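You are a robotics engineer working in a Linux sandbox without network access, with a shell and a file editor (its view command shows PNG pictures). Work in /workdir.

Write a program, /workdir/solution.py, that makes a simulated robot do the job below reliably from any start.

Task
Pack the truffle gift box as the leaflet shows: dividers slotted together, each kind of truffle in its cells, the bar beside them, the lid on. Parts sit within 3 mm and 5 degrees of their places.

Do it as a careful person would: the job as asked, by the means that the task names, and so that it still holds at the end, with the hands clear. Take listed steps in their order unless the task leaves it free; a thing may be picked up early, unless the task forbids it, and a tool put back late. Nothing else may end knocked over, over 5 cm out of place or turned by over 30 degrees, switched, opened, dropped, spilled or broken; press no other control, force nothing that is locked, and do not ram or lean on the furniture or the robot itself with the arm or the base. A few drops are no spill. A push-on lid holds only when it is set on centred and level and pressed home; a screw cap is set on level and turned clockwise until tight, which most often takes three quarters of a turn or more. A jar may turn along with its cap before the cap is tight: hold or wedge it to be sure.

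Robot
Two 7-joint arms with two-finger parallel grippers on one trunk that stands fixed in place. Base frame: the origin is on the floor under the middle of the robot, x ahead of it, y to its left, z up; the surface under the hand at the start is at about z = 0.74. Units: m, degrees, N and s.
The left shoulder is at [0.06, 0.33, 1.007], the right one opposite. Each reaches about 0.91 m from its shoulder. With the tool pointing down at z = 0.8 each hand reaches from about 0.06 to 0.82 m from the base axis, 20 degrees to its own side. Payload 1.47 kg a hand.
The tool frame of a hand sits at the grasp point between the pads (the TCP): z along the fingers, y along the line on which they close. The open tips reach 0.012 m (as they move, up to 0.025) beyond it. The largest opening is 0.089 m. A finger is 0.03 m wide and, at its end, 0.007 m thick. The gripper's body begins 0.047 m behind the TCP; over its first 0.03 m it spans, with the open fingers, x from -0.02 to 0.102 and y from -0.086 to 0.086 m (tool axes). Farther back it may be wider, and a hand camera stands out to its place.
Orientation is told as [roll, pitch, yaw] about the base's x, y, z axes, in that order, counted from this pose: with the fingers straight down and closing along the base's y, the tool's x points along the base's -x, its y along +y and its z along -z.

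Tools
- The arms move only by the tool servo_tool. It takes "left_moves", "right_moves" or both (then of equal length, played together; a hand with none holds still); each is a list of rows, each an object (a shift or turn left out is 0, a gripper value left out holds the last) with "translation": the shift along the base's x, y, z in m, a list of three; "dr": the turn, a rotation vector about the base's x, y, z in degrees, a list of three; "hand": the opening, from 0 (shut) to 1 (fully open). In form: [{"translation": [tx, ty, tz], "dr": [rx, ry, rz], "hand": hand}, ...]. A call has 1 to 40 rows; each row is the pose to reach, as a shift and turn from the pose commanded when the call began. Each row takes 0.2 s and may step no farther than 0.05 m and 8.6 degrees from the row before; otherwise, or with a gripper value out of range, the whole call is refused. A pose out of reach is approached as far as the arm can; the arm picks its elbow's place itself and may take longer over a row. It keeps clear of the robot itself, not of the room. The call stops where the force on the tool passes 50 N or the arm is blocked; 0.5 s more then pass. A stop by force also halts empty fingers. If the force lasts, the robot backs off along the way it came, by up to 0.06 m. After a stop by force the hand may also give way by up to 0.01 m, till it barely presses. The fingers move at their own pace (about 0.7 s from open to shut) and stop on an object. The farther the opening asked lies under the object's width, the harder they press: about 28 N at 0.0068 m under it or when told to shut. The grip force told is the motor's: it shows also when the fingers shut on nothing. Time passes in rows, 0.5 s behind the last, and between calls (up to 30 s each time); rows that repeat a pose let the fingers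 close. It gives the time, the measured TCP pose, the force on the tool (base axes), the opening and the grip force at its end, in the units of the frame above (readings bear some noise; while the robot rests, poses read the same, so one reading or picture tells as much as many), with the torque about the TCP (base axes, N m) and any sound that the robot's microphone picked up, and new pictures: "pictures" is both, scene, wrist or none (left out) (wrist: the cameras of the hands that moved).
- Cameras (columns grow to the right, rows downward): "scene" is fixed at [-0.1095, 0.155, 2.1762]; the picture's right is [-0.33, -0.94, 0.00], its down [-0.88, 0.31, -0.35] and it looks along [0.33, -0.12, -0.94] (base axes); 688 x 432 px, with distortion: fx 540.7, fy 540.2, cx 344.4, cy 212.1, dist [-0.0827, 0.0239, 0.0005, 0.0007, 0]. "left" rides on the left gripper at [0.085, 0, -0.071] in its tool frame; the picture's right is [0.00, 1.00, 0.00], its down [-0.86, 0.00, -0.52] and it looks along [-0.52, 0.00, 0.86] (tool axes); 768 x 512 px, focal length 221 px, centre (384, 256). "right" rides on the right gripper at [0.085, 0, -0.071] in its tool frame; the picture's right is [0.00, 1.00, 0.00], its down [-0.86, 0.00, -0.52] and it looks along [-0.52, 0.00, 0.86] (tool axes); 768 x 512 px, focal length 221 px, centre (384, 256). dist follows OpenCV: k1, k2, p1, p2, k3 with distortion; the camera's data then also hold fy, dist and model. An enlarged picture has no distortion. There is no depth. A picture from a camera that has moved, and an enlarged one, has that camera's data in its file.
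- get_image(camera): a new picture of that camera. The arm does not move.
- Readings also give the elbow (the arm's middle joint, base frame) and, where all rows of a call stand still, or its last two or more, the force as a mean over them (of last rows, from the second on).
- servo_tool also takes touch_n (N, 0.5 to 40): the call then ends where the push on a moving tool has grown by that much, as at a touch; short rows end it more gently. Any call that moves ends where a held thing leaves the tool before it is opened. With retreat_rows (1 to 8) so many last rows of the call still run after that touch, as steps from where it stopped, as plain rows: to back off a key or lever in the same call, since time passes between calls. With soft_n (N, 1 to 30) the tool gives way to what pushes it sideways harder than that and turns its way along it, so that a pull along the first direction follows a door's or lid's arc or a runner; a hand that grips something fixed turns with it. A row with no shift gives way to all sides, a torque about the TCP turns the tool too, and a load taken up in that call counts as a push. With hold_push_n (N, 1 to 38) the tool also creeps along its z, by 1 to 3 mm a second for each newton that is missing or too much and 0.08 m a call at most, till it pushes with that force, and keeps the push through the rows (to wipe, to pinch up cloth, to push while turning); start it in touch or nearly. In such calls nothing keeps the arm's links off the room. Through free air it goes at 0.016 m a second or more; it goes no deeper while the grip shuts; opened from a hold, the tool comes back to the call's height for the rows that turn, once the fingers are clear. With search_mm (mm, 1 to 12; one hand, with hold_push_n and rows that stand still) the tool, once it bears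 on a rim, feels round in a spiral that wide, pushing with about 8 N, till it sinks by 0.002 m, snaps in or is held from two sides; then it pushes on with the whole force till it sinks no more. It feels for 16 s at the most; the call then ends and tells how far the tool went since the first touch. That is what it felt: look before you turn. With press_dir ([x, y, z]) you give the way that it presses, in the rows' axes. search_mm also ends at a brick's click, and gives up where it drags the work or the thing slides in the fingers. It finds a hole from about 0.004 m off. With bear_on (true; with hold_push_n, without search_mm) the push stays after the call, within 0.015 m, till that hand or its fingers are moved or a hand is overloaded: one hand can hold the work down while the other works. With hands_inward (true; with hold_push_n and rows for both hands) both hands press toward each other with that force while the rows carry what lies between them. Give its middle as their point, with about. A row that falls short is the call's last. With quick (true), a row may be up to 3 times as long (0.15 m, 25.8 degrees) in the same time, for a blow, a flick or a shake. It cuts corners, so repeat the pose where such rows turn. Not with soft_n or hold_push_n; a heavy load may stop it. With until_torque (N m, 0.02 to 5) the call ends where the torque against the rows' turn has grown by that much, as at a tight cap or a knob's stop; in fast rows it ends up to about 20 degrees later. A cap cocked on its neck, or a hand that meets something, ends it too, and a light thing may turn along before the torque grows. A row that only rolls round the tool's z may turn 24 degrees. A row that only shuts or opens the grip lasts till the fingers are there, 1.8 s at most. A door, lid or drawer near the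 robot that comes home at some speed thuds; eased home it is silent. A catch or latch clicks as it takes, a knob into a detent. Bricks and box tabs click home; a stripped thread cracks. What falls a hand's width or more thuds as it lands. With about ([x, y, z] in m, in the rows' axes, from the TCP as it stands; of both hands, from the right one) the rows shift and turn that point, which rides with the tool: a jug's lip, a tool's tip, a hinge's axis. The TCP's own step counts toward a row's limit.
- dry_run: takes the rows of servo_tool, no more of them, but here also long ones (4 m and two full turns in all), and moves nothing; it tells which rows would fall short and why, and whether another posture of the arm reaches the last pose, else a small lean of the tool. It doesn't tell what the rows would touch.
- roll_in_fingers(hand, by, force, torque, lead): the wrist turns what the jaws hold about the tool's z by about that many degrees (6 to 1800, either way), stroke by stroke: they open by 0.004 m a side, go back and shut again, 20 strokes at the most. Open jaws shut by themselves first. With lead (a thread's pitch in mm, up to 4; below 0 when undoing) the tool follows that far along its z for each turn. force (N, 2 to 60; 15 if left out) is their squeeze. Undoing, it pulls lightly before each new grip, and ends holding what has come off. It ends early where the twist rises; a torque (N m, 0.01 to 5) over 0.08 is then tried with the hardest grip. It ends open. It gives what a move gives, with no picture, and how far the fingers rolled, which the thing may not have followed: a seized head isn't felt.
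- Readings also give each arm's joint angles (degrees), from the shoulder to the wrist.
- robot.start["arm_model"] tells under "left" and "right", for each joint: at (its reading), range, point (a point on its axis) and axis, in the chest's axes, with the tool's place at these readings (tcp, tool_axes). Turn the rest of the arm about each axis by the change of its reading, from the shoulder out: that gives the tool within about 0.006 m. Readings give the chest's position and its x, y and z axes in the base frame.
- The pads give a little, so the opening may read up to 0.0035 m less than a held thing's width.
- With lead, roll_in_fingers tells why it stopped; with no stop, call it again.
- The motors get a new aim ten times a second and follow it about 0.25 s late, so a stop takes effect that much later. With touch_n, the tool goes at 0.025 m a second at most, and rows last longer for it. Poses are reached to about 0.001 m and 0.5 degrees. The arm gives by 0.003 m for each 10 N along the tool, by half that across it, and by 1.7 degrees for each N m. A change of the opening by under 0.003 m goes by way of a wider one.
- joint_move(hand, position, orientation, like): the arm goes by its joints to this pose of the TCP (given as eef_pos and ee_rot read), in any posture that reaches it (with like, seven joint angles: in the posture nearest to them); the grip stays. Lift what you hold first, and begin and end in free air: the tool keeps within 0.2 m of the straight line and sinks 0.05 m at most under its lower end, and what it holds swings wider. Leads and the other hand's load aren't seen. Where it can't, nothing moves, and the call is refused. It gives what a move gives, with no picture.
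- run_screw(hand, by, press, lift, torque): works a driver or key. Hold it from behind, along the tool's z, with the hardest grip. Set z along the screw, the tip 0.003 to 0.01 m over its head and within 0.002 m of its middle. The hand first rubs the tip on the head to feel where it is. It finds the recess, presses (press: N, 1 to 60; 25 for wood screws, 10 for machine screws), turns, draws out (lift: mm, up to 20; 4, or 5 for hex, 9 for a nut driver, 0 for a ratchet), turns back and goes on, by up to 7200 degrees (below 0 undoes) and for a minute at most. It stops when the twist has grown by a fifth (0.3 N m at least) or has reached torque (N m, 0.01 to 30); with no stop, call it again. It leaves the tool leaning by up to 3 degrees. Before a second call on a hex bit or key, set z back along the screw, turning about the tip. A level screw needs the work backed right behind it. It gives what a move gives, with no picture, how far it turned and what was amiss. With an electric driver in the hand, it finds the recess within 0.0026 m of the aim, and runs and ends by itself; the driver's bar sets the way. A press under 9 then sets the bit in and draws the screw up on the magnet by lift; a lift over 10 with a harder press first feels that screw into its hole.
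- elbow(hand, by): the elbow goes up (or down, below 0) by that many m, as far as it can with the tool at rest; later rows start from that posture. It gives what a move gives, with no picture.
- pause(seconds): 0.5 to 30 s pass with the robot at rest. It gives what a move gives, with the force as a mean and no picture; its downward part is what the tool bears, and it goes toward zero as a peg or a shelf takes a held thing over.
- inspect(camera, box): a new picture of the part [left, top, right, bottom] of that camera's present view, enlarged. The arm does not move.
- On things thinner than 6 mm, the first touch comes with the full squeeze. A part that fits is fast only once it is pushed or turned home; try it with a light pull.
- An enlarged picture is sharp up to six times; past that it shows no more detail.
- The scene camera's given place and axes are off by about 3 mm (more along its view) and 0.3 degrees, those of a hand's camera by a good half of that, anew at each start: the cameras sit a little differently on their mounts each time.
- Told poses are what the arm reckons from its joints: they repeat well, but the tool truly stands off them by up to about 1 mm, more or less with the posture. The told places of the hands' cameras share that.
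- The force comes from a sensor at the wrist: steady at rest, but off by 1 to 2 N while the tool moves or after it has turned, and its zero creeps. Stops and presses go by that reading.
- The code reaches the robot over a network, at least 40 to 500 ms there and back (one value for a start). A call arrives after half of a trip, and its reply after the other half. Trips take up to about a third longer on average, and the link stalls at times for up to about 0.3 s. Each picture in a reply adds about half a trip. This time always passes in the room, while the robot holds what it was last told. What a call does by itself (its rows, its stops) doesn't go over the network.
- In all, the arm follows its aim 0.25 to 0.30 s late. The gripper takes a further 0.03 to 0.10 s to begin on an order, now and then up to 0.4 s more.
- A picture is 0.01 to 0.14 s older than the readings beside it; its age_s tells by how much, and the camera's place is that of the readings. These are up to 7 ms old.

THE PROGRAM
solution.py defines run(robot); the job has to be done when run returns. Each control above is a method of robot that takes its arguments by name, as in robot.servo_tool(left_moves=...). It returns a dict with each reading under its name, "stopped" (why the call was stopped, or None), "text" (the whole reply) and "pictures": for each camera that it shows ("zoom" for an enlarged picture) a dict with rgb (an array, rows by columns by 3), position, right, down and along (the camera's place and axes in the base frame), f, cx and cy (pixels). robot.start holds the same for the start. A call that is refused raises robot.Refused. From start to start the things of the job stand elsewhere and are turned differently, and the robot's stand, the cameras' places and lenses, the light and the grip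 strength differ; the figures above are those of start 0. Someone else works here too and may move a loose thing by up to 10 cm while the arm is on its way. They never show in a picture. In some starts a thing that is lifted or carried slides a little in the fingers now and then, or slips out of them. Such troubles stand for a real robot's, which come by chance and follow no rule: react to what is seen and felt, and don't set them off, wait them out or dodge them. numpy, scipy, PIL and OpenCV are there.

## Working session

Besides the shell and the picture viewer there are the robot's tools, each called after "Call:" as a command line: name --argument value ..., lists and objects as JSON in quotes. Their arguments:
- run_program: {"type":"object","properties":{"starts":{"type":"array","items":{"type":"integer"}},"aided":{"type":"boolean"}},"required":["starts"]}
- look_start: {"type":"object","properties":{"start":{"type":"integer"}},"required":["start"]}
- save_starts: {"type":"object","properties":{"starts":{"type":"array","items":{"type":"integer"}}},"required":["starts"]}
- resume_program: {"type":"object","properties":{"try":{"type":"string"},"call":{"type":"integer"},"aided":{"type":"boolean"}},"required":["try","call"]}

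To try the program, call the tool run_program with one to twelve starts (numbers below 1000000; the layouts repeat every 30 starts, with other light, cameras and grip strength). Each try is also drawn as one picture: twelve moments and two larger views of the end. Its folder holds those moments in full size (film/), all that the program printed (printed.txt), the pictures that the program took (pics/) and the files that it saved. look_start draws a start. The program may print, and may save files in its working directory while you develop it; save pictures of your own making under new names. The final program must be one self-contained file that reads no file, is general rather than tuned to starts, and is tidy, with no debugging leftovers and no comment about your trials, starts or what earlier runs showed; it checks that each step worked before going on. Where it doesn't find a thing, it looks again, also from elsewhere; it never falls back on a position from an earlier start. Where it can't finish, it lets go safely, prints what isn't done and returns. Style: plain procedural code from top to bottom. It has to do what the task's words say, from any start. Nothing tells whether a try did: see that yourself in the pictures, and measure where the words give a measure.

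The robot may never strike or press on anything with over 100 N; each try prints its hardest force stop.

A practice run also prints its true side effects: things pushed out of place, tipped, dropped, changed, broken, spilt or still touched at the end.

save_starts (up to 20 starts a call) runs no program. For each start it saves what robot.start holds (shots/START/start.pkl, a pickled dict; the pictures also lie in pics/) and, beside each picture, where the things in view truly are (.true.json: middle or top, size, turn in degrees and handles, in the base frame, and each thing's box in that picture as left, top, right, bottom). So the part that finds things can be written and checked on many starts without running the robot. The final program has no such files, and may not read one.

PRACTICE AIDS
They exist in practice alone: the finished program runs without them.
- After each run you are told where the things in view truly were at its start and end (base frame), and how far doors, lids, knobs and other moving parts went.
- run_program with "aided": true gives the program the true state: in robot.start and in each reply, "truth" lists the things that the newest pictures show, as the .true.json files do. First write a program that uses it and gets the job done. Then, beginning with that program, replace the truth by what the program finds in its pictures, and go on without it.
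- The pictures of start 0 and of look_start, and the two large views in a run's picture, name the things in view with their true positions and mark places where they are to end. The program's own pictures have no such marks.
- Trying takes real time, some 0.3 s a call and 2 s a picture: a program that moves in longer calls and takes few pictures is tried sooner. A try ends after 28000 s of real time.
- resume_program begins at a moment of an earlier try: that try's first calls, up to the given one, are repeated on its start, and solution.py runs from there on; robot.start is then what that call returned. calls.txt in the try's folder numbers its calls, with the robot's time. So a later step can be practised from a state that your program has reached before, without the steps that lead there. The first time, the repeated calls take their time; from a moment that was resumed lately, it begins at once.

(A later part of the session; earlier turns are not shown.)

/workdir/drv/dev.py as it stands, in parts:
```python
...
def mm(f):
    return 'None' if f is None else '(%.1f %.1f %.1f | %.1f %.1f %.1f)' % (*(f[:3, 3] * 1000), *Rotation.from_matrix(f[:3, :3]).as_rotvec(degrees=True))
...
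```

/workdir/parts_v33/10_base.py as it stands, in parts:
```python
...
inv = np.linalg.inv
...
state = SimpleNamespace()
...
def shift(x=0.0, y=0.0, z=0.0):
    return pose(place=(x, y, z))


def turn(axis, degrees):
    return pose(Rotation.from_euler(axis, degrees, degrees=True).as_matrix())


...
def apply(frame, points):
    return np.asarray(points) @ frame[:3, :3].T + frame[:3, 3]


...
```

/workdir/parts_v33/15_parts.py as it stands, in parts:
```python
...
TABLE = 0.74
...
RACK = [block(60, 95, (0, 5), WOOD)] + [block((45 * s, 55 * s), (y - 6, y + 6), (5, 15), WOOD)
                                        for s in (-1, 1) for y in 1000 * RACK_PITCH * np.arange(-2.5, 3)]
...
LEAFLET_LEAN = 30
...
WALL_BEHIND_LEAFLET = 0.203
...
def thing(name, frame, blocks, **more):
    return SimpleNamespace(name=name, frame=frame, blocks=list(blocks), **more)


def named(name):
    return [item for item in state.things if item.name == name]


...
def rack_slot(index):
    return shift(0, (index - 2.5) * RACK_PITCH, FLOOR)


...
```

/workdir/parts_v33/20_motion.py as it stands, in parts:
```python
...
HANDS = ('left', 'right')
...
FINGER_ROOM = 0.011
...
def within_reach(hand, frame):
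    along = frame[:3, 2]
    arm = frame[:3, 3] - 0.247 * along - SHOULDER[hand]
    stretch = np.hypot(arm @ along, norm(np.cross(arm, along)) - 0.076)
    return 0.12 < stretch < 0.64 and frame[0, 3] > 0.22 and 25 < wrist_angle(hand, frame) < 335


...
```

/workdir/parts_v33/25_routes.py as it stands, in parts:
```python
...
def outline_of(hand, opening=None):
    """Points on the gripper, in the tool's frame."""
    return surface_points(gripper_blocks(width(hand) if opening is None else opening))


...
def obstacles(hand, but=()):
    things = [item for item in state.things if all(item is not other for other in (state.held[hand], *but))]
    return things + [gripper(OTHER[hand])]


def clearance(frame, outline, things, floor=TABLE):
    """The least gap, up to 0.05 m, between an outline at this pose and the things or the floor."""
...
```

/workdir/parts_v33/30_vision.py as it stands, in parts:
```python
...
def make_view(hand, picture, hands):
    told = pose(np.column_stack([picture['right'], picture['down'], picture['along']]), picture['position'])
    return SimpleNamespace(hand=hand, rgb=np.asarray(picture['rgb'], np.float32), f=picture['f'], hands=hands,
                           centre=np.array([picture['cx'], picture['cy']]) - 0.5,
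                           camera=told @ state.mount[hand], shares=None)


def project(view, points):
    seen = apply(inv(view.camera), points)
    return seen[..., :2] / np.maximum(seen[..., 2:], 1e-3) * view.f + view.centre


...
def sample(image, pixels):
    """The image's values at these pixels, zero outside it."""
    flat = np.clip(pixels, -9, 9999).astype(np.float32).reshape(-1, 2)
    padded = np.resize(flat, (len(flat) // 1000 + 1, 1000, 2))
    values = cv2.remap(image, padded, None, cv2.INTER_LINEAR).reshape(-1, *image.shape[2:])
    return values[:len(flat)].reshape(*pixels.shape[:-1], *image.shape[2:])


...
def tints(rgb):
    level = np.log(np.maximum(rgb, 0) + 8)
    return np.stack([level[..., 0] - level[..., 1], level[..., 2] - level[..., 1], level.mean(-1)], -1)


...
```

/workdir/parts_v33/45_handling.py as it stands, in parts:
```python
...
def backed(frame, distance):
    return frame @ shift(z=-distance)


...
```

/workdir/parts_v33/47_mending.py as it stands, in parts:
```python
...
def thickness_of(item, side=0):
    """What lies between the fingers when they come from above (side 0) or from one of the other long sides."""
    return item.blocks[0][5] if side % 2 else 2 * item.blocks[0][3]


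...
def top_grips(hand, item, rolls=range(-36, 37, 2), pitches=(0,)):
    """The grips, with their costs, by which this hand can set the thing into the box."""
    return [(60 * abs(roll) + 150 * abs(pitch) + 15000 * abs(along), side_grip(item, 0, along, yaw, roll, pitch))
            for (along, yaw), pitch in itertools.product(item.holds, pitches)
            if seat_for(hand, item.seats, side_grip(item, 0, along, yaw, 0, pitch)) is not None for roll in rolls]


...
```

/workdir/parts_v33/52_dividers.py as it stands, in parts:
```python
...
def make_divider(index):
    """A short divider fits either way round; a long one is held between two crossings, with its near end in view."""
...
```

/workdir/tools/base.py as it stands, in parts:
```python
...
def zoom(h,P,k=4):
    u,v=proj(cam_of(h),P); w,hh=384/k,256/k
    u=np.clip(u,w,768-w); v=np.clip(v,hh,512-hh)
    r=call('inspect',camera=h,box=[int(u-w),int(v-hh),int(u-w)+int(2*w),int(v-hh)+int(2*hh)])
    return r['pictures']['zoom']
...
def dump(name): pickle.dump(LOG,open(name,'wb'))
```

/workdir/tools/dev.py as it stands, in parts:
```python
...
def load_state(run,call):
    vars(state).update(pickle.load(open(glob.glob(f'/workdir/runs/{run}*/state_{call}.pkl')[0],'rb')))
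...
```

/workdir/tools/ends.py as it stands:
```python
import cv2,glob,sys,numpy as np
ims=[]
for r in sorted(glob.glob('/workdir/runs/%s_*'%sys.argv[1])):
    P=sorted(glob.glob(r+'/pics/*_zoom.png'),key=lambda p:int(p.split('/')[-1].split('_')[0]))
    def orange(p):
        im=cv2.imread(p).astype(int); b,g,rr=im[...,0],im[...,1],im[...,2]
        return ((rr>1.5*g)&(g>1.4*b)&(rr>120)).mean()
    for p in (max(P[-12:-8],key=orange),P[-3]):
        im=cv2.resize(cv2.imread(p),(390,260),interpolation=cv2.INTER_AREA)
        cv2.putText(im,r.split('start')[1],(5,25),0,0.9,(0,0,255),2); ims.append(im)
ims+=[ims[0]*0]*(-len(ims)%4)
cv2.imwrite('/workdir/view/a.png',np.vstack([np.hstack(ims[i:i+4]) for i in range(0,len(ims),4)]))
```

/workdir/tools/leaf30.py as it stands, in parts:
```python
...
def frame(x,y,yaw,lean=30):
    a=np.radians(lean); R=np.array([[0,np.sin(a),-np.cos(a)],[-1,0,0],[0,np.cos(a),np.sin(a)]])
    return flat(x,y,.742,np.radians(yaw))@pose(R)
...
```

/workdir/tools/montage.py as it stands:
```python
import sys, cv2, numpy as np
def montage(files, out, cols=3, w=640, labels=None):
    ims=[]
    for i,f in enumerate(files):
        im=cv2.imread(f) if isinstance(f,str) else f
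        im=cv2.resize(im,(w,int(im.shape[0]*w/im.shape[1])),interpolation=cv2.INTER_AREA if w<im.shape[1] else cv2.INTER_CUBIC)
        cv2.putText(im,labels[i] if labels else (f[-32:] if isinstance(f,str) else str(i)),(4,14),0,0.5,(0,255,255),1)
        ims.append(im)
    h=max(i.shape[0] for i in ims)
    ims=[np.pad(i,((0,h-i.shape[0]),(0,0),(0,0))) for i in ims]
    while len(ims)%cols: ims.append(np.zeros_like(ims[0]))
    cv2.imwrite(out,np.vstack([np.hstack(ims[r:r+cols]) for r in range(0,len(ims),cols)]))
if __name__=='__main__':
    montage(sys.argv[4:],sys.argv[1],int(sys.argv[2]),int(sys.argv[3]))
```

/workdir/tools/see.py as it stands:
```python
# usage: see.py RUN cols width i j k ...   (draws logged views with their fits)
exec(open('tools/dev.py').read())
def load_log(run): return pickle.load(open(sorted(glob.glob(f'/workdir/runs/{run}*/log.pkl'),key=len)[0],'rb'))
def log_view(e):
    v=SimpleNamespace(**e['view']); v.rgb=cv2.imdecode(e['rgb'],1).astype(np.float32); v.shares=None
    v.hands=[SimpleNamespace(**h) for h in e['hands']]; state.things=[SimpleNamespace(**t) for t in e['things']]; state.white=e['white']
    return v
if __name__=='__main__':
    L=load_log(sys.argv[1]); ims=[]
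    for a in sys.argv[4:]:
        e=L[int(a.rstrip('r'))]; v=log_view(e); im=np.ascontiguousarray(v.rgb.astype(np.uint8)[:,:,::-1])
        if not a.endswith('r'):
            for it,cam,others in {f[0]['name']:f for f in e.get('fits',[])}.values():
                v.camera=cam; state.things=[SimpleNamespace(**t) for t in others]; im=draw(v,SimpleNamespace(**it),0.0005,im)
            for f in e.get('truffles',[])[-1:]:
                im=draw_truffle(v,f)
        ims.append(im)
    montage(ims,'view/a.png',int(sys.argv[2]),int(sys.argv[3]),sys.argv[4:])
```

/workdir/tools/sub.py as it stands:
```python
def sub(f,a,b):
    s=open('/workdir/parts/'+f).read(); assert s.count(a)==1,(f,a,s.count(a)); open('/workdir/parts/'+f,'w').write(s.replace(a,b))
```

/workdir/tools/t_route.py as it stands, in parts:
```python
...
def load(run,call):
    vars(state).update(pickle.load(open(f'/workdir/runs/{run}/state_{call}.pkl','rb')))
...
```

View /workdir/view/b.png

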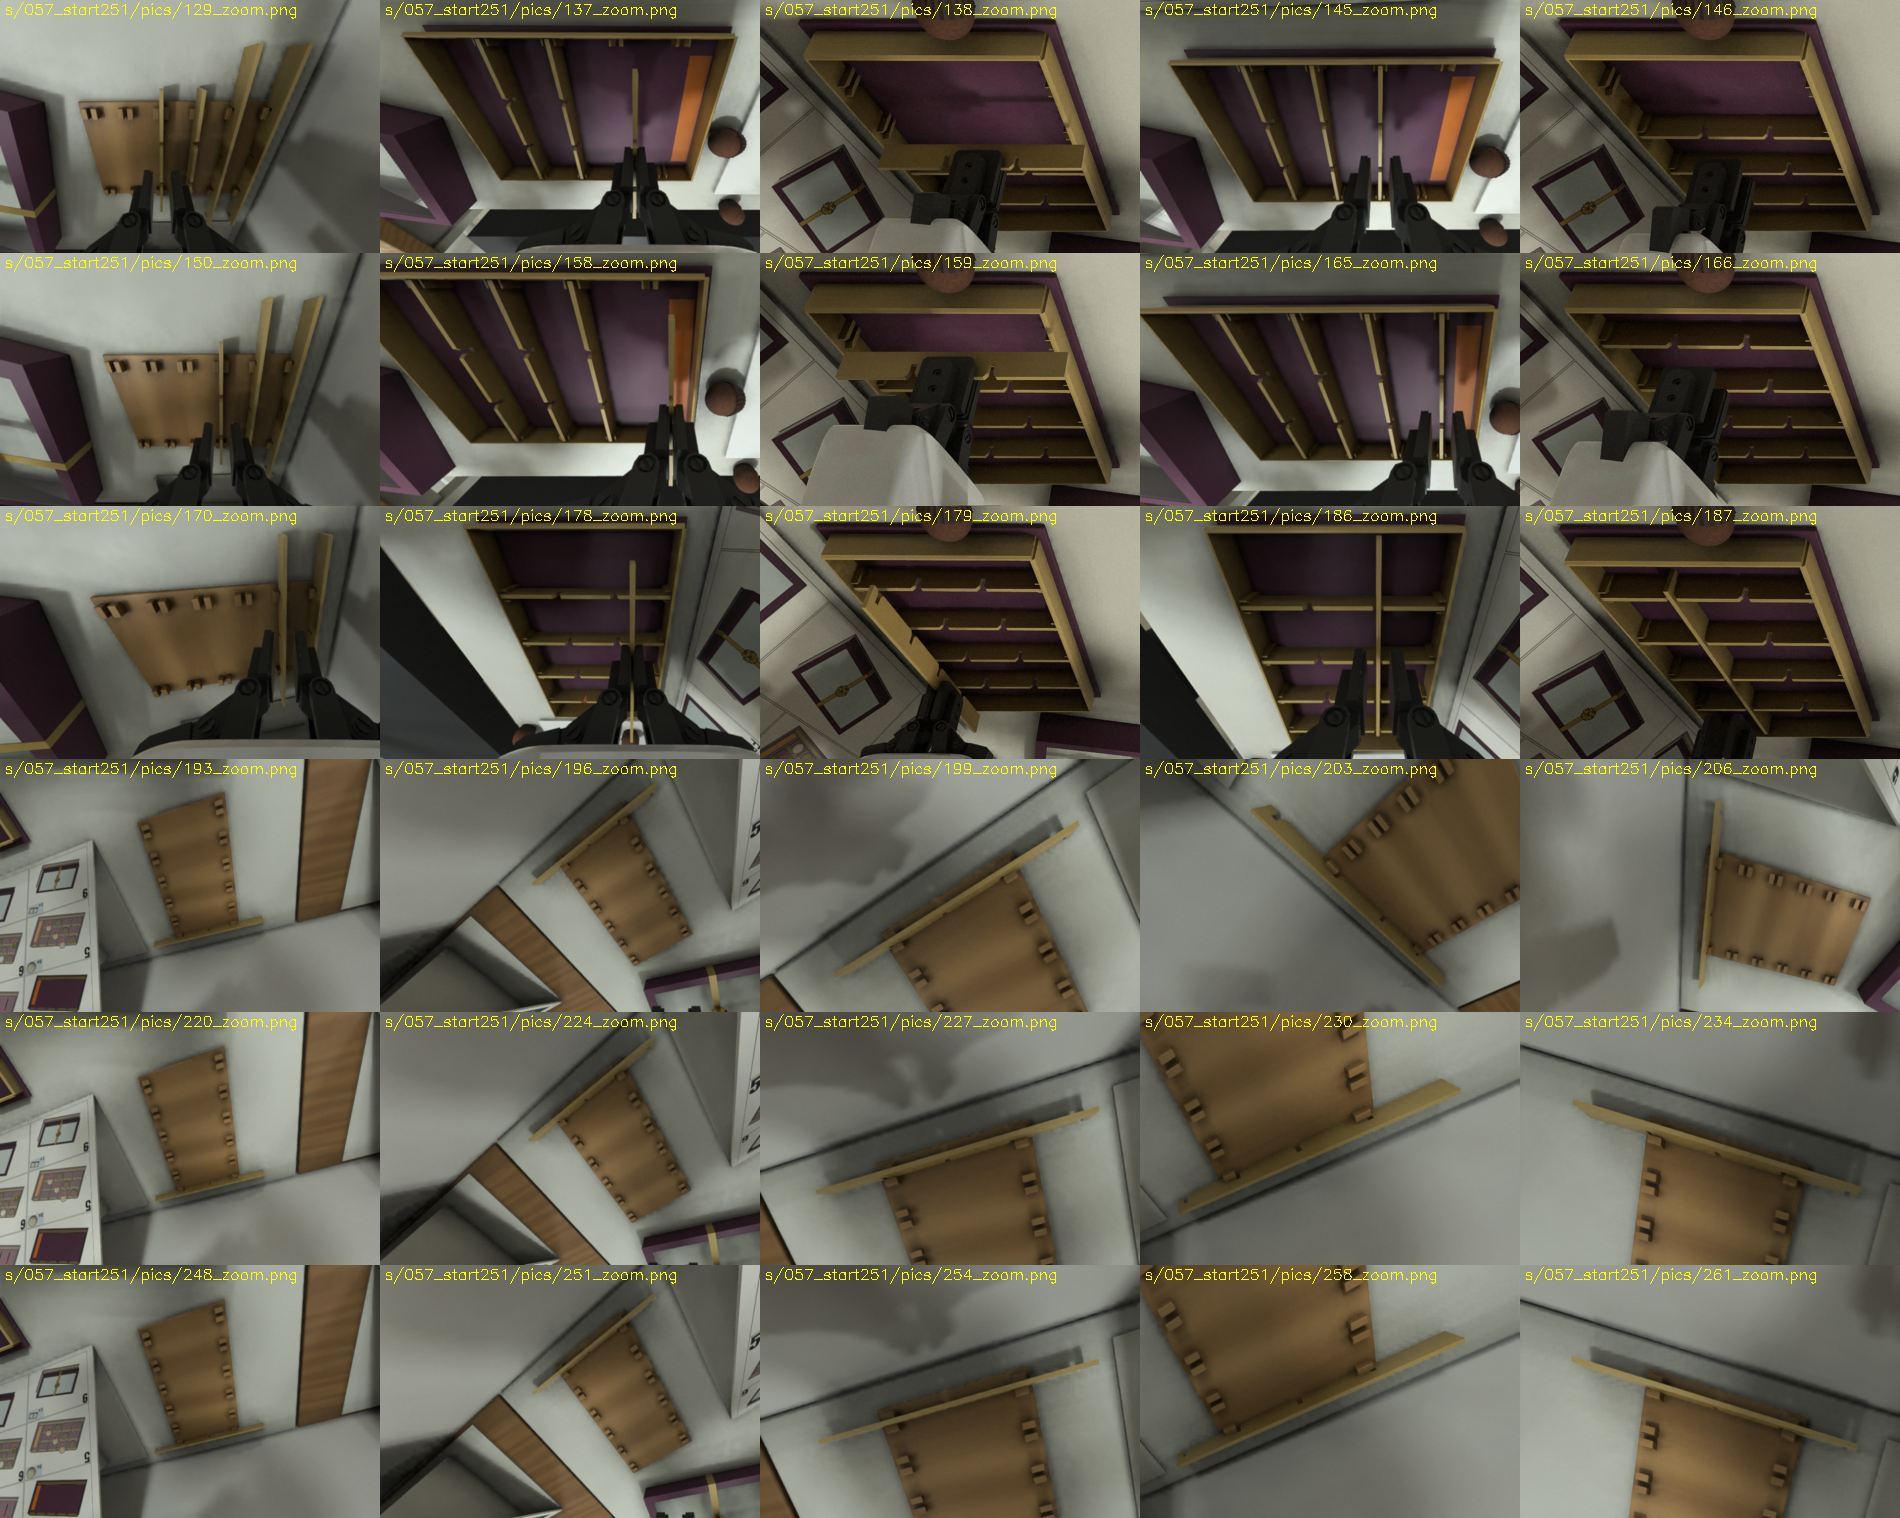

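```bash
cd /workdir && for d in runs/*; do n=${d##*start}; n=${n%%[!0-9]*}; [ -n "$n" ] && [ $((n%30)) = 11 ] && echo $d $(ls $d | grep -c state_) $(tail -1 $d/printed.txt | cut -c1-60 | grep -E "packed|Stopped"); done 2>/dev/null | grep -v "runs/00"; grep -n "^def approach" -A 17 solution.py; grep -n "^def measure_wall" -A 32 solution.py; grep -n "^def clearance" -A 16 solution.py; grep -n "^def obstacles" -A 12 solution.py; grep -n "WALL" solution.py; grep -n "^def get_ready" -A 25 solution.py
```

```text
runs/010_start11 0
runs/022_start11 15 Stopped: there is no way to a cell. Not done: the truffles,
runs/023_start11 14 Stopped: no cocoa truffle can be picked up. Not done: the tr
runs/031_start11 37 The box is packed and closed.
runs/039_start11 18
runs/040_start71 37 The box is packed and closed.
runs/051_start161 0 The box is packed and closed.
runs/057_start251 0 Stopped: the divider cannot be brought to its place. Not don
1073:def approach(hand, base, grips, opening, height=0.035, floor=TABLE):
1074-    """Brings the hand over the best of these (cost, tool pose on a thing) that is free; returns it, or None."""
1075-    outline, things, options = outline_of(hand, opening), obstacles(hand, but=[base]), []
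1076-    ranked = [(cost + effort(hand, state.aim[hand], base.frame @ grip), grip) for cost, grip in grips
1077-              if all(within_reach(hand, backed(base.frame @ grip, back)) for back in (0, height))]
1078-    for cost, grip in sorted(ranked, key=lambda option: option[0]):
1079-        if sum(total < cost for total, _ in options) >= 12:
1080-            break
1081-        gaps = (clearance(backed(base.frame @ grip, back), outline, things, floor) for back in (0, 0.012, height))
1082-        gaps = list(itertools.takewhile(lambda gap: gap > 0.0005, gaps))
1083-        if len(gaps) == 3:
1084-            options.append((cost + 40000 * max(0, 0.005 - min(gaps)), grip))
1085-    for _, grip in sorted(options, key=lambda option: option[0])[:12]:
1086-        if travel(hand, backed(base.frame @ grip, height), opening, then=[base.frame @ grip]):
1087-            return grip
1088-    return None
1089-
1090-
1443:def measure_wall(hand):
1444-    """Finds the dark line where the table meets the wall, to the left of the leaflet."""
1445-    wall = named('wall')[0]
1446-    grid = 0.001 * np.moveaxis(np.mgrid[-10:45, 230:470:4, 0:1], 0, -1)[:, :, 0]
1447-    view = look_from(hand, apply(wall.frame, grid[::18, ::59].reshape(-1, 3)), [-0.13, 0, 0.27])
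1448-    brightness = tints(sample(view.rgb, project(view, apply(wall.frame, grid))))[..., 2]
1449-    profile = np.percentile(brightness - brightness[-1], 75, axis=1)
1450-    if profile.min() < -0.1:
1451-        wall.frame = wall.frame @ shift(grid[profile.argmin(), 0, 0])
1452-
1453-
1454-def get_ready():
1455-    """Raises the hands, finds the parts and calibrates the hand cameras."""
1456-    for hand in HANDS:
1457-        move(hand, shift(z=1.15 - state.aim[hand][2, 3]) @ state.aim[hand], step=0.04, opening=0.01)
1458-    for hand in HANDS:
1459-        take_posture(hand, PARKING[hand])
1460-    for aside in (0, 0.06, -0.06):
1461-        views = survey(aside)
1462-        if find_things(views):
1463-            break
1464-    else:
1465-        raise Stuck('the parts are not all to be seen')
1466-    seek_truffles(views)
1467-    calibrate('right')
1468-    calibrate('left')
1469-    measure_wall('left')
1470-
1471-
1472-# ---------------------------------------------------------------- dividers
1473-
1474-# Where a divider is tried in turn, along and across its seat.
1475-NUDGES = 0.001 * np.array([(0, 0), (0, 0), (0.8, 0), (-0.8, 0), (0, 1.2), (0, -1.2), (1.6, 0), (-1.6, 0),
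401:def clearance(frame, outline, things, floor=TABLE):
402-    """The least gap, up to 0.05 m, between an outline at this pose and the things or the floor."""
403-    points = apply(frame, outline)
404-    gap = min(0.05, points[:, 2].min() - floor)
405-    for item in things:
406-        local, extent = apply(inv(item.frame), points), np.array(item.blocks)
407-        low, high = extent[:, 0:6:2], extent[:, 1:6:2]
408-        local = local[((local > low.min(0) - max(gap, 0)) & (local < high.max(0) + max(gap, 0))).all(1)]
409-        if len(local) and item.name == 'truffle':
410-            gap = min(gap, norm(local, axis=1).min() - CUP_RIM[0])
411-        elif len(local):
412-            beyond = np.maximum(low - local[:, None], local[:, None] - high)
413-            extra = 0.03 if item.name == 'hand' else 0
414-            gap = min(gap, (norm(np.maximum(beyond, 0), axis=2) + np.minimum(beyond.max(2), 0)).min() - extra)
415-    return gap
416-
417-
396:def obstacles(hand, but=()):
397-    things = [item for item in state.things if all(item is not other for other in (state.held[hand], *but))]
398-    return things + [gripper(OTHER[hand])]
399-
400-
401-def clearance(frame, outline, things, floor=TABLE):
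402-    """The least gap, up to 0.05 m, between an outline at this pose and the things or the floor."""
403-    points = apply(frame, outline)
404-    gap = min(0.05, points[:, 2].min() - floor)
405-    for item in things:
406-        local, extent = apply(inv(item.frame), points), np.array(item.blocks)
407-        low, high = extent[:, 0:6:2], extent[:, 1:6:2]
408-        local = local[((local > low.min(0) - max(gap, 0)) & (local < high.max(0) + max(gap, 0))).all(1)]
165:WALL = [block((0, 200), 1500, (0, 1000), HIDDEN)]
166:WALL_BEHIND_LEAFLET = 0.203
1417:              thing('wall', foot @ shift(WALL_BEHIND_LEAFLET - 0.01), WALL)]
1454:def get_ready():
1455-    """Raises the hands, finds the parts and calibrates the hand cameras."""
1456-    for hand in HANDS:
1457-        move(hand, shift(z=1.15 - state.aim[hand][2, 3]) @ state.aim[hand], step=0.04, opening=0.01)
1458-    for hand in HANDS:
1459-        take_posture(hand, PARKING[hand])
1460-    for aside in (0, 0.06, -0.06):
1461-        views = survey(aside)
1462-        if find_things(views):
1463-            break
1464-    else:
1465-        raise Stuck('the parts are not all to be seen')
1466-    seek_truffles(views)
1467-    calibrate('right')
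1468-    calibrate('left')
1469-    measure_wall('left')
1470-
1471-
1472-# ---------------------------------------------------------------- dividers
1473-
1474-# Where a divider is tried in turn, along and across its seat.
1475-NUDGES = 0.001 * np.array([(0, 0), (0, 0), (0.8, 0), (-0.8, 0), (0, 1.2), (0, -1.2), (1.6, 0), (-1.6, 0),
1476-                           (0.8, 1.2), (-0.8, -1.2), (0.8, -1.2), (-0.8, 1.2), (0, 2.4), (0, -2.4)])
1477-
1478-
1479-def make_divider(index):
```

```bash
cd /workdir && grep -n -B8 -A8 "put_in" runs/040_start71/notes.txt | grep -E "put_in|approach|measure_wall" | head -20; cat > tools/t_last.py <<'EOF'
exec(open('tools/see.py').read().split("if __name__")[0])
import re
for run in ('040_start71','031_start11'):
    calls=[int(l.split()[0]) for l in open(f'runs/{run}/notes.txt') if '> put_in' in l and 'divider' in l]
    load_state(run,calls[5]); wall=named('wall')[0]; d=make_divider(5)
    print(run,'wall',mm(wall.frame),'rack',mm(state.rack.frame),'divider in wall',mm(inv(wall.frame)@d.frame))
    hand='left'; slot=rack_slot(5); outline=outline_of(hand,thickness_of(d)+FINGER_ROOM)
    beside=[thing('rack',inv(slot),RACK)]
    rows=[]
    for cost,g in top_grips(hand,d,range(-50,51,2)):
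        G=state.rack.frame@slot@g
        rows.append((round(float(np.degrees(np.arcsin(G[:3,2]@wall.frame[:3,0])))),round(g[0,3],3),round(1000*clearance(g,outline,beside,-1),1),[round(1000*clearance(backed(G,b),outline,[wall],TABLE),1) for b in (0,0.012,0.035)],[round(1000*clearance(backed(G,b),outline,obstacles(hand,but=[state.rack,wall]),TABLE),1) for b in (0,0.035)],all(within_reach(hand,backed(G,b)) for b in (0,0.035))))
    for r in rows:
        if r[0]>=16: print('  ',r)
R='runs/057_start251/pics/'
print(sorted(f[-12:] for f in glob.glob(R+'*zoom.png'))[:22])
EOF
python3 tools/t_last.py 2>&1 | sed 's/np.float64//g' | cut -c1-400; python3 tools/montage.py view/b.png 4 450 $(ls runs/057_start251/pics/*zoom.png | sed -n 14,21p)
```

```text
14-  53   70.4 > measure_wall left
19:  68  102.5 > put_in left divider <function pick_divid <function traced.<lo <function traced.<lo j [-16, 23, -21, 96, 21, 73, -133]
20-  70  104.4     approach -> (0.0 -82.5 39.8 | 180.0 -0.0 0.0)
37:  86  125.4 > put_in left divider <function pick_divid <function traced.<lo <function traced.<lo j [20, -1, -6, 145, 0, 36, 15]
38-  88  131.2     approach -> (0.0 -49.5 39.8 | 0.0 180.0 0.0)
55: 104  152.5 > put_in left divider <function pick_divid <function traced.<lo <function traced.<lo j [23, 2, -1, 142, 0, 37, 21]
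56- 106  158.4     approach -> (0.0 -16.5 39.8 | 0.0 180.0 0.0)
73: 122  179.1 > put_in left divider <function pick_divid <function traced.<lo <function traced.<lo j [24, 6, 3, 138, 0, 37, 28]
74- 124  185.8     approach -> (0.0 16.5 39.8 | 0.0 180.0 0.0)
91: 140  207.2 > put_in left divider <function pick_divid <function traced.<lo <function traced.<lo j [26, 10, 8, 132, -2, 38, 35]
92- 142  214.6     approach -> (-26.5 42.1 38.3 | 0.0 176.7 34.3)
109: 158  235.3 > put_in left divider <function pick_divid <function traced.<lo <function traced.<lo j [16, 5, 2, 139, 0, 36, 108]
110- 158  235.3     approach -> None
600: 891 1232.8 > put_in right bar <function pick_bar a <function traced.<lo <function insert_bar j [18, 44, 46, 83, -33, 67, -126]
603- 899 1245.7     approach -> (0.0 0.0 44.8 | 180.0 -0.0 0.0)
619: 921 1270.3 > put_in left lid <function pick_lid a <function pick_falle <function set_lid_on j [-17, -59, -20, 164, 10, 57, 116]
622- 931 1287.8     approach -> (0.0 0.0 66.0 | 0.0 180.0 0.0)
040_start71 wall (720.0 163.0 740.0 | 0.0 0.0 0.0) rack (635.5 502.1 739.3 | -0.1 -0.1 -90.4) divider in wall (-2.0 338.5 4.3 | -0.1 -0.1 -90.4)
   (16, (-0.026), (2.5), [(-39.7), (-36.4), (-30.1)], [(10.6), (44.2)], True)
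   (18, (-0.026), (2.5), [(-37.4), (-33.7), (-26.5)], [(10.2), (43.5)], True)
   (20, (-0.026), (2.5), [(-35.0), (-30.9), (-23.0)], [(9.8), (42.7)], True)
   (22, (-0.026), (2.5), [(-32.5), (-28.0), (-19.4)], [(9.4), (41.9)], True)
   (24, (-0.026), (2.5), [(-30.0), (-25.1), (-15.8)], [(9.1), (41.0)], True)
   (26, (-0.026), (2.5), [(-27.5), (-22.2), (-12.1)], [(8.7), (40.2)], True)
   (28, (-0.026), (2.5), [(-24.9), (-19.3), (-8.5)], [(8.4), (39.3)], True)
   (30, (-0.026), (2.5), [(-22.3), (-16.3), (-4.8)], [(8.0), (38.3)], True)
   (32, (-0.026), (2.5), [(-19.7), (-13.3), (-1.1)], [(7.7), (37.4)], True)
   (34, (-0.026), (2.5), [(-17.0), (-10.3), (2.6)], [(7.4), (36.4)], True)
   (36, (-0.026), (2.5), [(-14.3), (-7.3), (6.2)], [(7.1), (35.4)], True)
   (38, (-0.026), (2.5), [(-12.2), (-4.8), (9.4)], [(6.9), (34.4)], True)
   (40, (-0.026), (2.4), [(-12.0), (-4.3), (10.5)], [(6.6), (33.4)], True)
   (42, (-0.026), (2.1), [(-11.8), (-3.8), (11.6)], [(6.4), (32.4)], True)
   (44, (-0.026), (1.9), [(-11.6), (-3.3), (12.7)], [(6.1), (31.3)], True)
   (46, (-0.026), (1.7), [(-11.4), (-2.8), (13.8)], [(5.9), (30.2)], True)
   (48, (-0.026), (1.5), [(-11.2), (-2.3), (14.8)], [(5.7), (29.1)], True)
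   (50, (-0.026), (1.3), [(-11.0), (-1.8), (15.9)], [(5.6), (28.0)], True)
   (16, (0.02), (6.3), [(-39.4), (-36.1), (-29.7)], [(-0.8), (-0.7)], True)
   (18, (0.02), (5.9), [(-37.0), (-33.3), (-26.2)], [(-0.8), (-0.6)], True)
   (20, (0.02), (5.6), [(-34.6), (-30.5), (-22.6)], [(-0.7), (-0.6)], True)
   (22, (0.02), (5.2), [(-32.2), (-27.7), (-19.1)], [(-0.7), (-0.6)], True)
   (24, (0.02), (4.8), [(-29.7), (-24.8), (-15.4)], [(-0.7), (-0.6)], True)
   (26, (0.02), (4.5), [(-27.1), (-21.9), (-11.8)], [(-0.7), (-0.5)], True)
   (28, (0.02), (4.1), [(-24.6), (-18.9), (-8.1)], [(-0.7), (-0.5)], True)
   (30, (0.02), (3.8), [(-22.0), (-16.0), (-4.5)], [(-0.6), (-0.5)], True)
   (32, (0.02), (3.5), [(-19.3), (-13.0), (-0.8)], [(-0.6), (-0.4)], True)
   (34, (0.02), (3.2), [(-16.7), (-10.0), (2.9)], [(-0.6), (-0.4)], True)
   (36, (0.02), (2.9), [(-14.0), (-6.9), (6.6)], [(-0.6), (-0.4)], True)
   (38, (0.02), (2.6), [(-11.8), (-4.4), (9.7)], [(-0.6), (-0.4)], True)
   (40, (0.02), (2.4), [(-11.7), (-4.0), (10.8)], [(-0.6), (-0.4)], True)
   (42, (0.02), (2.1), [(-11.5), (-3.5), (11.9)], [(-0.5), (-0.3)], True)
   (44, (0.02), (1.9), [(-11.3), (-3.0), (13.0)], [(-0.5), (-0.3)], True)
   (46, (0.02), (1.7), [(-11.1), (-2.5), (14.1)], [(-0.5), (-0.3)], True)
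   (48, (0.02), (1.5), [(-10.9), (-1.9), (15.1)], [(-0.5), (-0.3)], True)
   (50, (0.02), (1.3), [(-10.6), (-1.4), (16.2)], [(-0.5), (-0.2)], True)
031_start11 wall (748.0 166.0 740.0 | 0.0 0.0 0.0) rack (637.1 501.4 738.5 | 0.1 0.2 -91.7) divider in wall (-28.4 332.9 3.5 | 0.1 0.2 -91.7)
   (16, (-0.026), (2.5), [(-14.1), (-10.8), (-4.5)], [(9.9), (43.5)], True)
   (18, (-0.026), (2.5), [(-11.8), (-8.0), (-0.9)], [(9.5), (42.8)], True)
   (20, (-0.026), (2.5), [(-9.3), (-5.2), (2.6)], [(9.1), (42.0)], True)
   (22, (-0.026), (2.5), [(-6.9), (-2.4), (6.2)], [(8.7), (41.2)], True)
   (24, (-0.026), (2.5), [(-4.4), (0.5), (9.8)], [(8.4), (40.3)], True)
   (26, (-0.026), (2.5), [(-1.9), (3.4), (13.5)], [(8.0), (39.5)], True)
   (28, (-0.026), (2.5), [(0.7), (6.3), (17.1)], [(7.7), (38.6)], True)
   (30, (-0.026), (2.5), [(3.3), (9.3), (20.8)], [(7.3), (37.6)], True)
   (32, (-0.026), (2.5), [(5.9), (12.3), (24.5)], [(7.0), (36.7)], True)
   (34, (-0.026), (2.5), [(6.7), (15.3), (28.1)], [(6.7), (35.7)], True)
   (36, (-0.026), (2.5), [(6.4), (16.1), (31.8)], [(6.4), (34.8)], True)
   (38, (-0.026), (2.5), [(6.2), (15.6), (33.7)], [(6.2), (33.7)], True)
   (40, (-0.026), (2.4), [(5.9), (15.1), (32.7)], [(5.9), (32.7)], True)
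   (42, (-0.026), (2.1), [(5.7), (14.6), (31.7)], [(5.7), (31.7)], True)
   (44, (-0.026), (1.9), [(5.4), (14.1), (30.6)], [(5.4), (30.6)], True)
   (46, (-0.026), (1.7), [(5.2), (13.6), (29.5)], [(5.2), (29.5)], True)
   (48, (-0.026), (1.5), [(5.0), (13.1), (28.5)], [(5.0), (28.5)], True)
   (50, (-0.026), (1.3), [(4.9), (12.6), (27.4)], [(4.9), (27.4)], True)
   (16, (0.02), (6.3), [(-12.7), (-9.4), (-3.1)], [(-6.7), (-6.5)], True)
   (18, (0.02), (5.9), [(-10.3), (-6.6), (0.5)], [(-6.6), (-6.4)], True)
   (20, (0.02), (5.6), [(-7.9), (-3.8), (4.0)], [(-6.5), (-6.3)], True)
   (22, (0.02), (5.2), [(-5.5), (-1.0), (7.6)], [(-6.4), (-6.1)], True)
   (24, (0.02), (4.8), [(-3.0), (1.9), (11.2)], [(-6.3), (-6.0)], True)
   (26, (0.02), (4.5), [(-0.5), (4.8), (14.9)], [(-6.2), (-5.9)], True)
   (28, (0.02), (4.1), [(2.1), (7.7), (18.5)], [(-6.2), (-5.8)], True)
   (30, (0.02), (3.8), [(4.7), (10.7), (22.2)], [(-6.1), (-5.6)], True)
   (32, (0.02), (3.5), [(6.9), (13.7), (25.9)], [(-6.0), (-5.5)], True)
   (34, (0.02), (3.2), [(6.6), (16.5), (29.6)], [(-5.9), (-5.4)], True)
   (36, (0.02), (2.9), [(6.3), (16.0), (33.2)], [(-5.8), (-5.3)], True)
   (38, (0.02), (2.6), [(6.0), (15.5), (33.6)], [(-5.7), (-5.2)], True)
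   (40, (0.02), (2.4), [(5.8), (14.9), (32.6)], [(-5.6), (-5.0)], True)
   (42, (0.02), (2.1), [(5.5), (14.4), (31.5)], [(-5.6), (-4.9)], True)
   (44, (0.02), (1.9), [(5.3), (13.9), (30.5)], [(-5.5), (-4.8)], True)
   (46, (0.02), (1.7), [(5.1), (13.4), (29.4)], [(-5.4), (-4.7)], True)
   (48, (0.02), (1.5), [(4.9), (12.9), (28.3)], [(-5.3), (-4.6)], True)
   (50, (0.02), (1.3), [(4.7), (12.4), (27.2)], [(-5.2), (-4.5)], True)
['008_zoom.png', '012_zoom.png', '018_zoom.png', '021_zoom.png', '025_zoom.png', '029_zoom.png', '033_zoom.png', '036_zoom.png', '040_zoom.png', '043_zoom.png', '050_zoom.png', '053_zoom.png', '057_zoom.png', '060_zoom.png', '064_zoom.png', '068_zoom.png', '076_zoom.png', '079_zoom.png', '083_zoom.png', '086_zoom.png', '095_zoom.png', '096_zoom.png']
```

View /workdir/view/b.png

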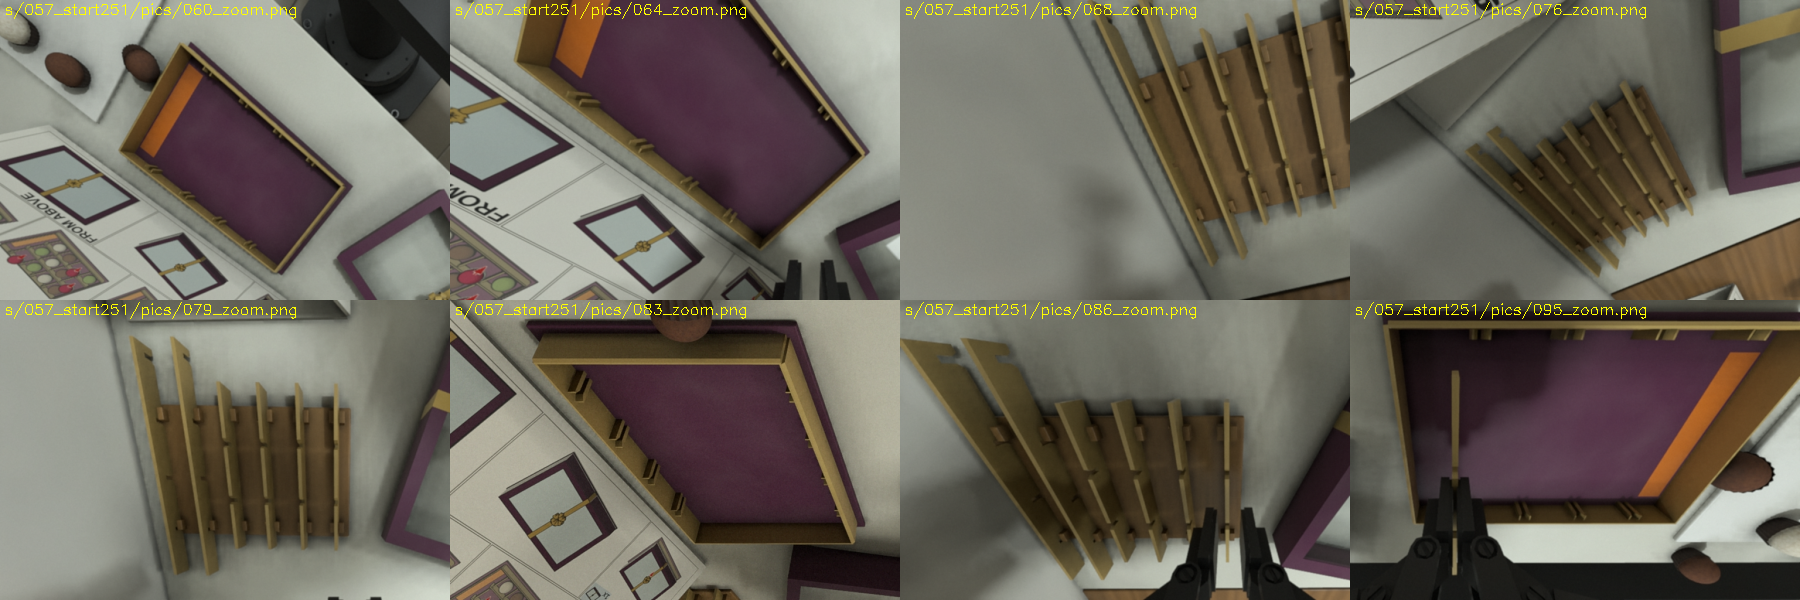

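```bash
cd /workdir && cat > tools/t_wall3.py <<'EOF'
exec(open('tools/see.py').read().split("if __name__")[0])
from multiprocessing import Pool
grid = 0.001 * np.moveaxis(np.mgrid[-10:45, 230:470:4, 0:1], 0, -1)[:, :, 0]
def profile_of(view,frame):
    b = tints(sample(view.rgb, project(view, apply(frame, grid))))[..., 2]
    return np.percentile(b - b[-1], 75, axis=1)
def one(d):
    try:
        n=[int(l.split()[0]) for l in open(d+'/notes.txt') if '> measure_wall' in l]
        if not n: return
        e=[e for e in pickle.load(open(d+'/log.pkl','rb')) if e['call']>n[0]][0]
        v=log_view(e); return d[5:],profile_of(v,named('wall')[0].frame),named('wall')[0].frame[0,3]
    except Exception as x: return None
ds=[d for d in sorted(glob.glob('runs/0[345]*')) if glob.glob(d+'/notes.txt') and d.split('_')[0][-3:] in ('031','032','033','034','035','036','037','038','039','040','044','049','055')]
out=[o for o in Pool(6).map(one,ds) if o]
load_state('031_start11',[int(l.split()[0]) for l in open('runs/031_start11/notes.txt') if '> put_in' in l][0])
p=json.load(open('runs/057_start251/pics/068_zoom.json')); p['rgb']=cv2.imread('runs/057_start251/pics/068_zoom.png')[:,:,::-1].copy()
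state.mount={h:np.eye(4) for h in HANDS}
f=named('leaflet')[0].frame@turn('y',-LEAFLET_LEAN)@shift(WALL_BEHIND_LEAFLET-0.01)
out.append(('057_start251',profile_of(make_view('left',p,[]),f),f[0,3]))
pickle.dump(out,open('view/walls.pkl','wb'))
out.sort(key=lambda o:int(o[0].split('start')[1].split('_')[0])%30)
W=160;H=110; im=np.full((H*((len(out)+9)//10),W*10,3),255,np.uint8)
for k,(n,pr,x) in enumerate(out):
    ox,oy=W*(k%10),H*(k//10)
    cv2.polylines(im,[np.int32(np.c_[ox+np.arange(55)*2.8,oy+40-np.clip(pr,-1.1,.4)*60])],False,(0,0,0))
    cv2.putText(im,'%s L%d %d'%(n.replace('start',''),int(n.split('start')[1].split('_')[0])%30,1000*x+pr.argmin()-10),(ox,oy+10),0,0.38,(200,0,0))
    cv2.circle(im,(int(ox+pr.argmin()*2.8),int(oy+40-max(-1.1,pr.min())*60)),3,(0,0,255),-1)
    cv2.line(im,(ox,oy),(ox,oy+H),(200,200,200))
cv2.imwrite('view/b.png',im); print(len(out))
EOF
time python3 tools/t_wall3.py
```

```text
78
real	0m6.137s
user	0m4.530s
sys	0m1.337s
```

View /workdir/view/b.png

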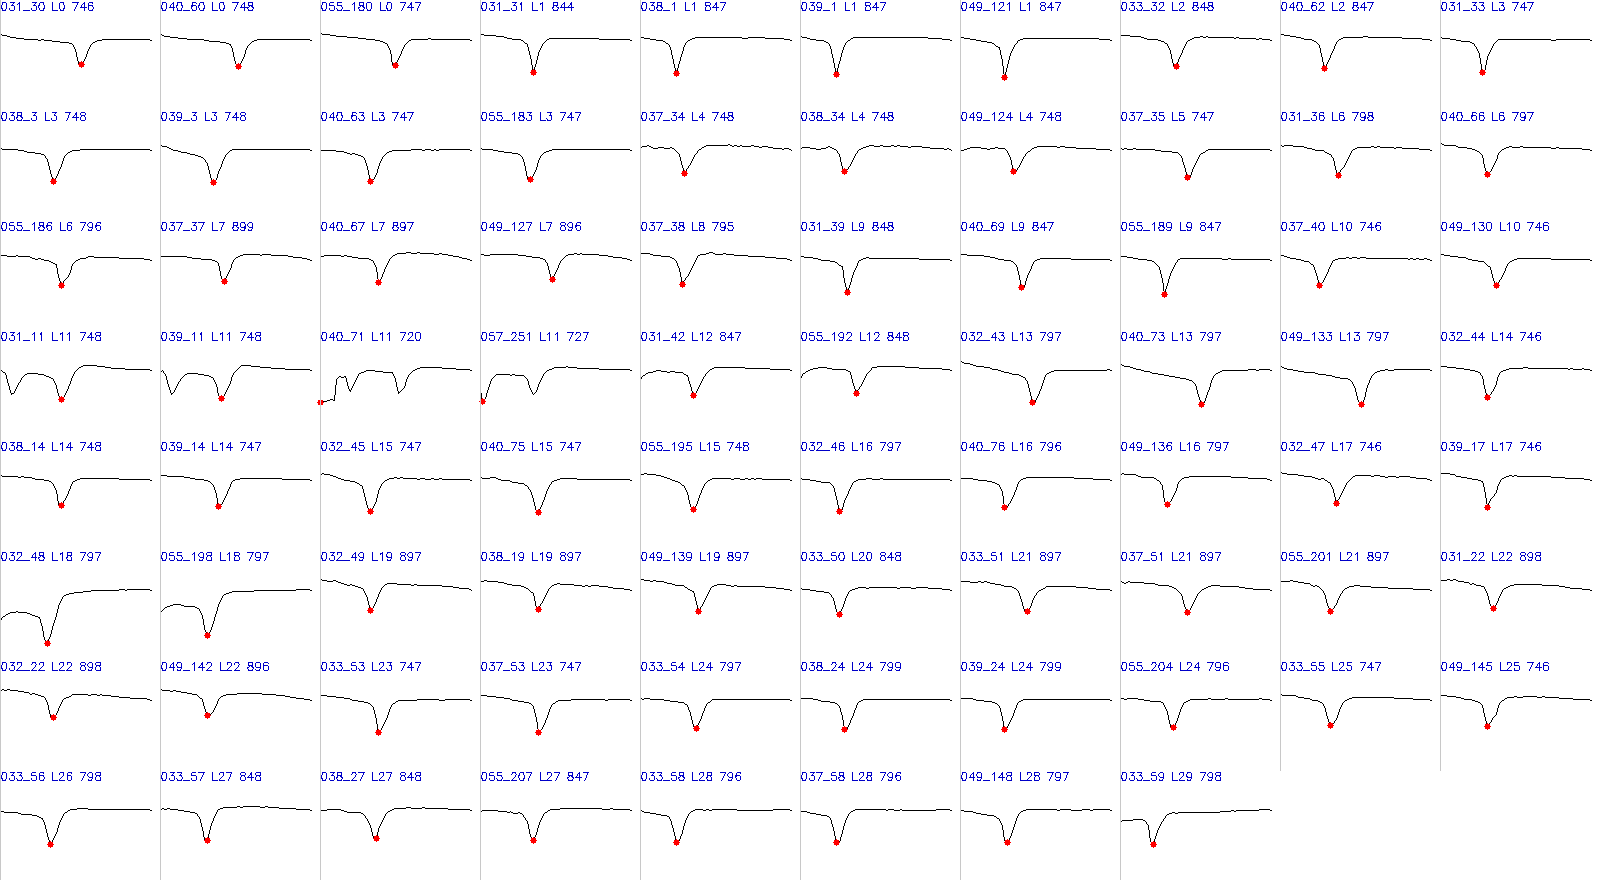

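```bash
cd /workdir && python3 - <<'EOF'
import pickle, numpy as np
same=0
for n,profile,x in pickle.load(open('view/walls.pkl','rb')):
    dark = np.flatnonzero(profile < -0.1)
    line = min(dark[dark > dark[-1] - 8], key=profile.item)
    if line==profile.argmin(): same+=1
    else: print(n,round(1000*x+profile.argmin()-10),'->',round(1000*x+line-10))
print(same,'unchanged')
exec(open('tools/sub.py').read())
sub('50_job.py','''    """Finds the dark line where the table meets the wall, to the left of the leaflet."""''','''    """Finds where the table meets the wall, to the left of the leaflet: the farthest of the dark lines there."""''')
sub('50_job.py','''    if profile.min() < -0.1:
        wall.frame = wall.frame @ shift(grid[profile.argmin(), 0, 0])
''','''    dark = np.flatnonzero(profile < -0.1)
    if len(dark):
        line = min(dark[dark > dark[-1] - 8], key=profile.item)
        wall.frame = wall.frame @ shift(grid[line, 0, 0])
''')
EOF
./build.sh && diff final_v33.py solution.py; awk 'length>120' solution.py | wc -l; python3 tools/leaf.py 057; python3 tools/ends.py 057
```

```text
040_start71 720 -> 748
057_start251 727 -> 745
76 unchanged
2013 solution.py
1444c1444
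<     """Finds the dark line where the table meets the wall, to the left of the leaflet."""
---
>     """Finds where the table meets the wall, to the left of the leaflet: the farthest of the dark lines there."""
1450,1451c1450,1453
<     if profile.min() < -0.1:
<         wall.frame = wall.frame @ shift(grid[profile.argmin(), 0, 0])
---
>     dark = np.flatnonzero(profile < -0.1)
>     if len(dark):
>         line = min(dark[dark > dark[-1] - 8], key=profile.item)
>         wall.frame = wall.frame @ shift(grid[line, 0, 0])
0
057_start211 still 1026 []
057_start242 still 1158 []
057_start245 still 793 [(6, [339.0, 141.0], [-32.1, -5.4])]
057_start248 still 848 []
057_start251 still 1244 []
057_start254 still 749 []
057_start257 still 1016 []
057_start260 still 859 [(6, [27.0, 297.0], [10.7, -38.0])]
057_start263 still 1605 []
057_start266 still 853 []
057_start269 still 1071 []
```

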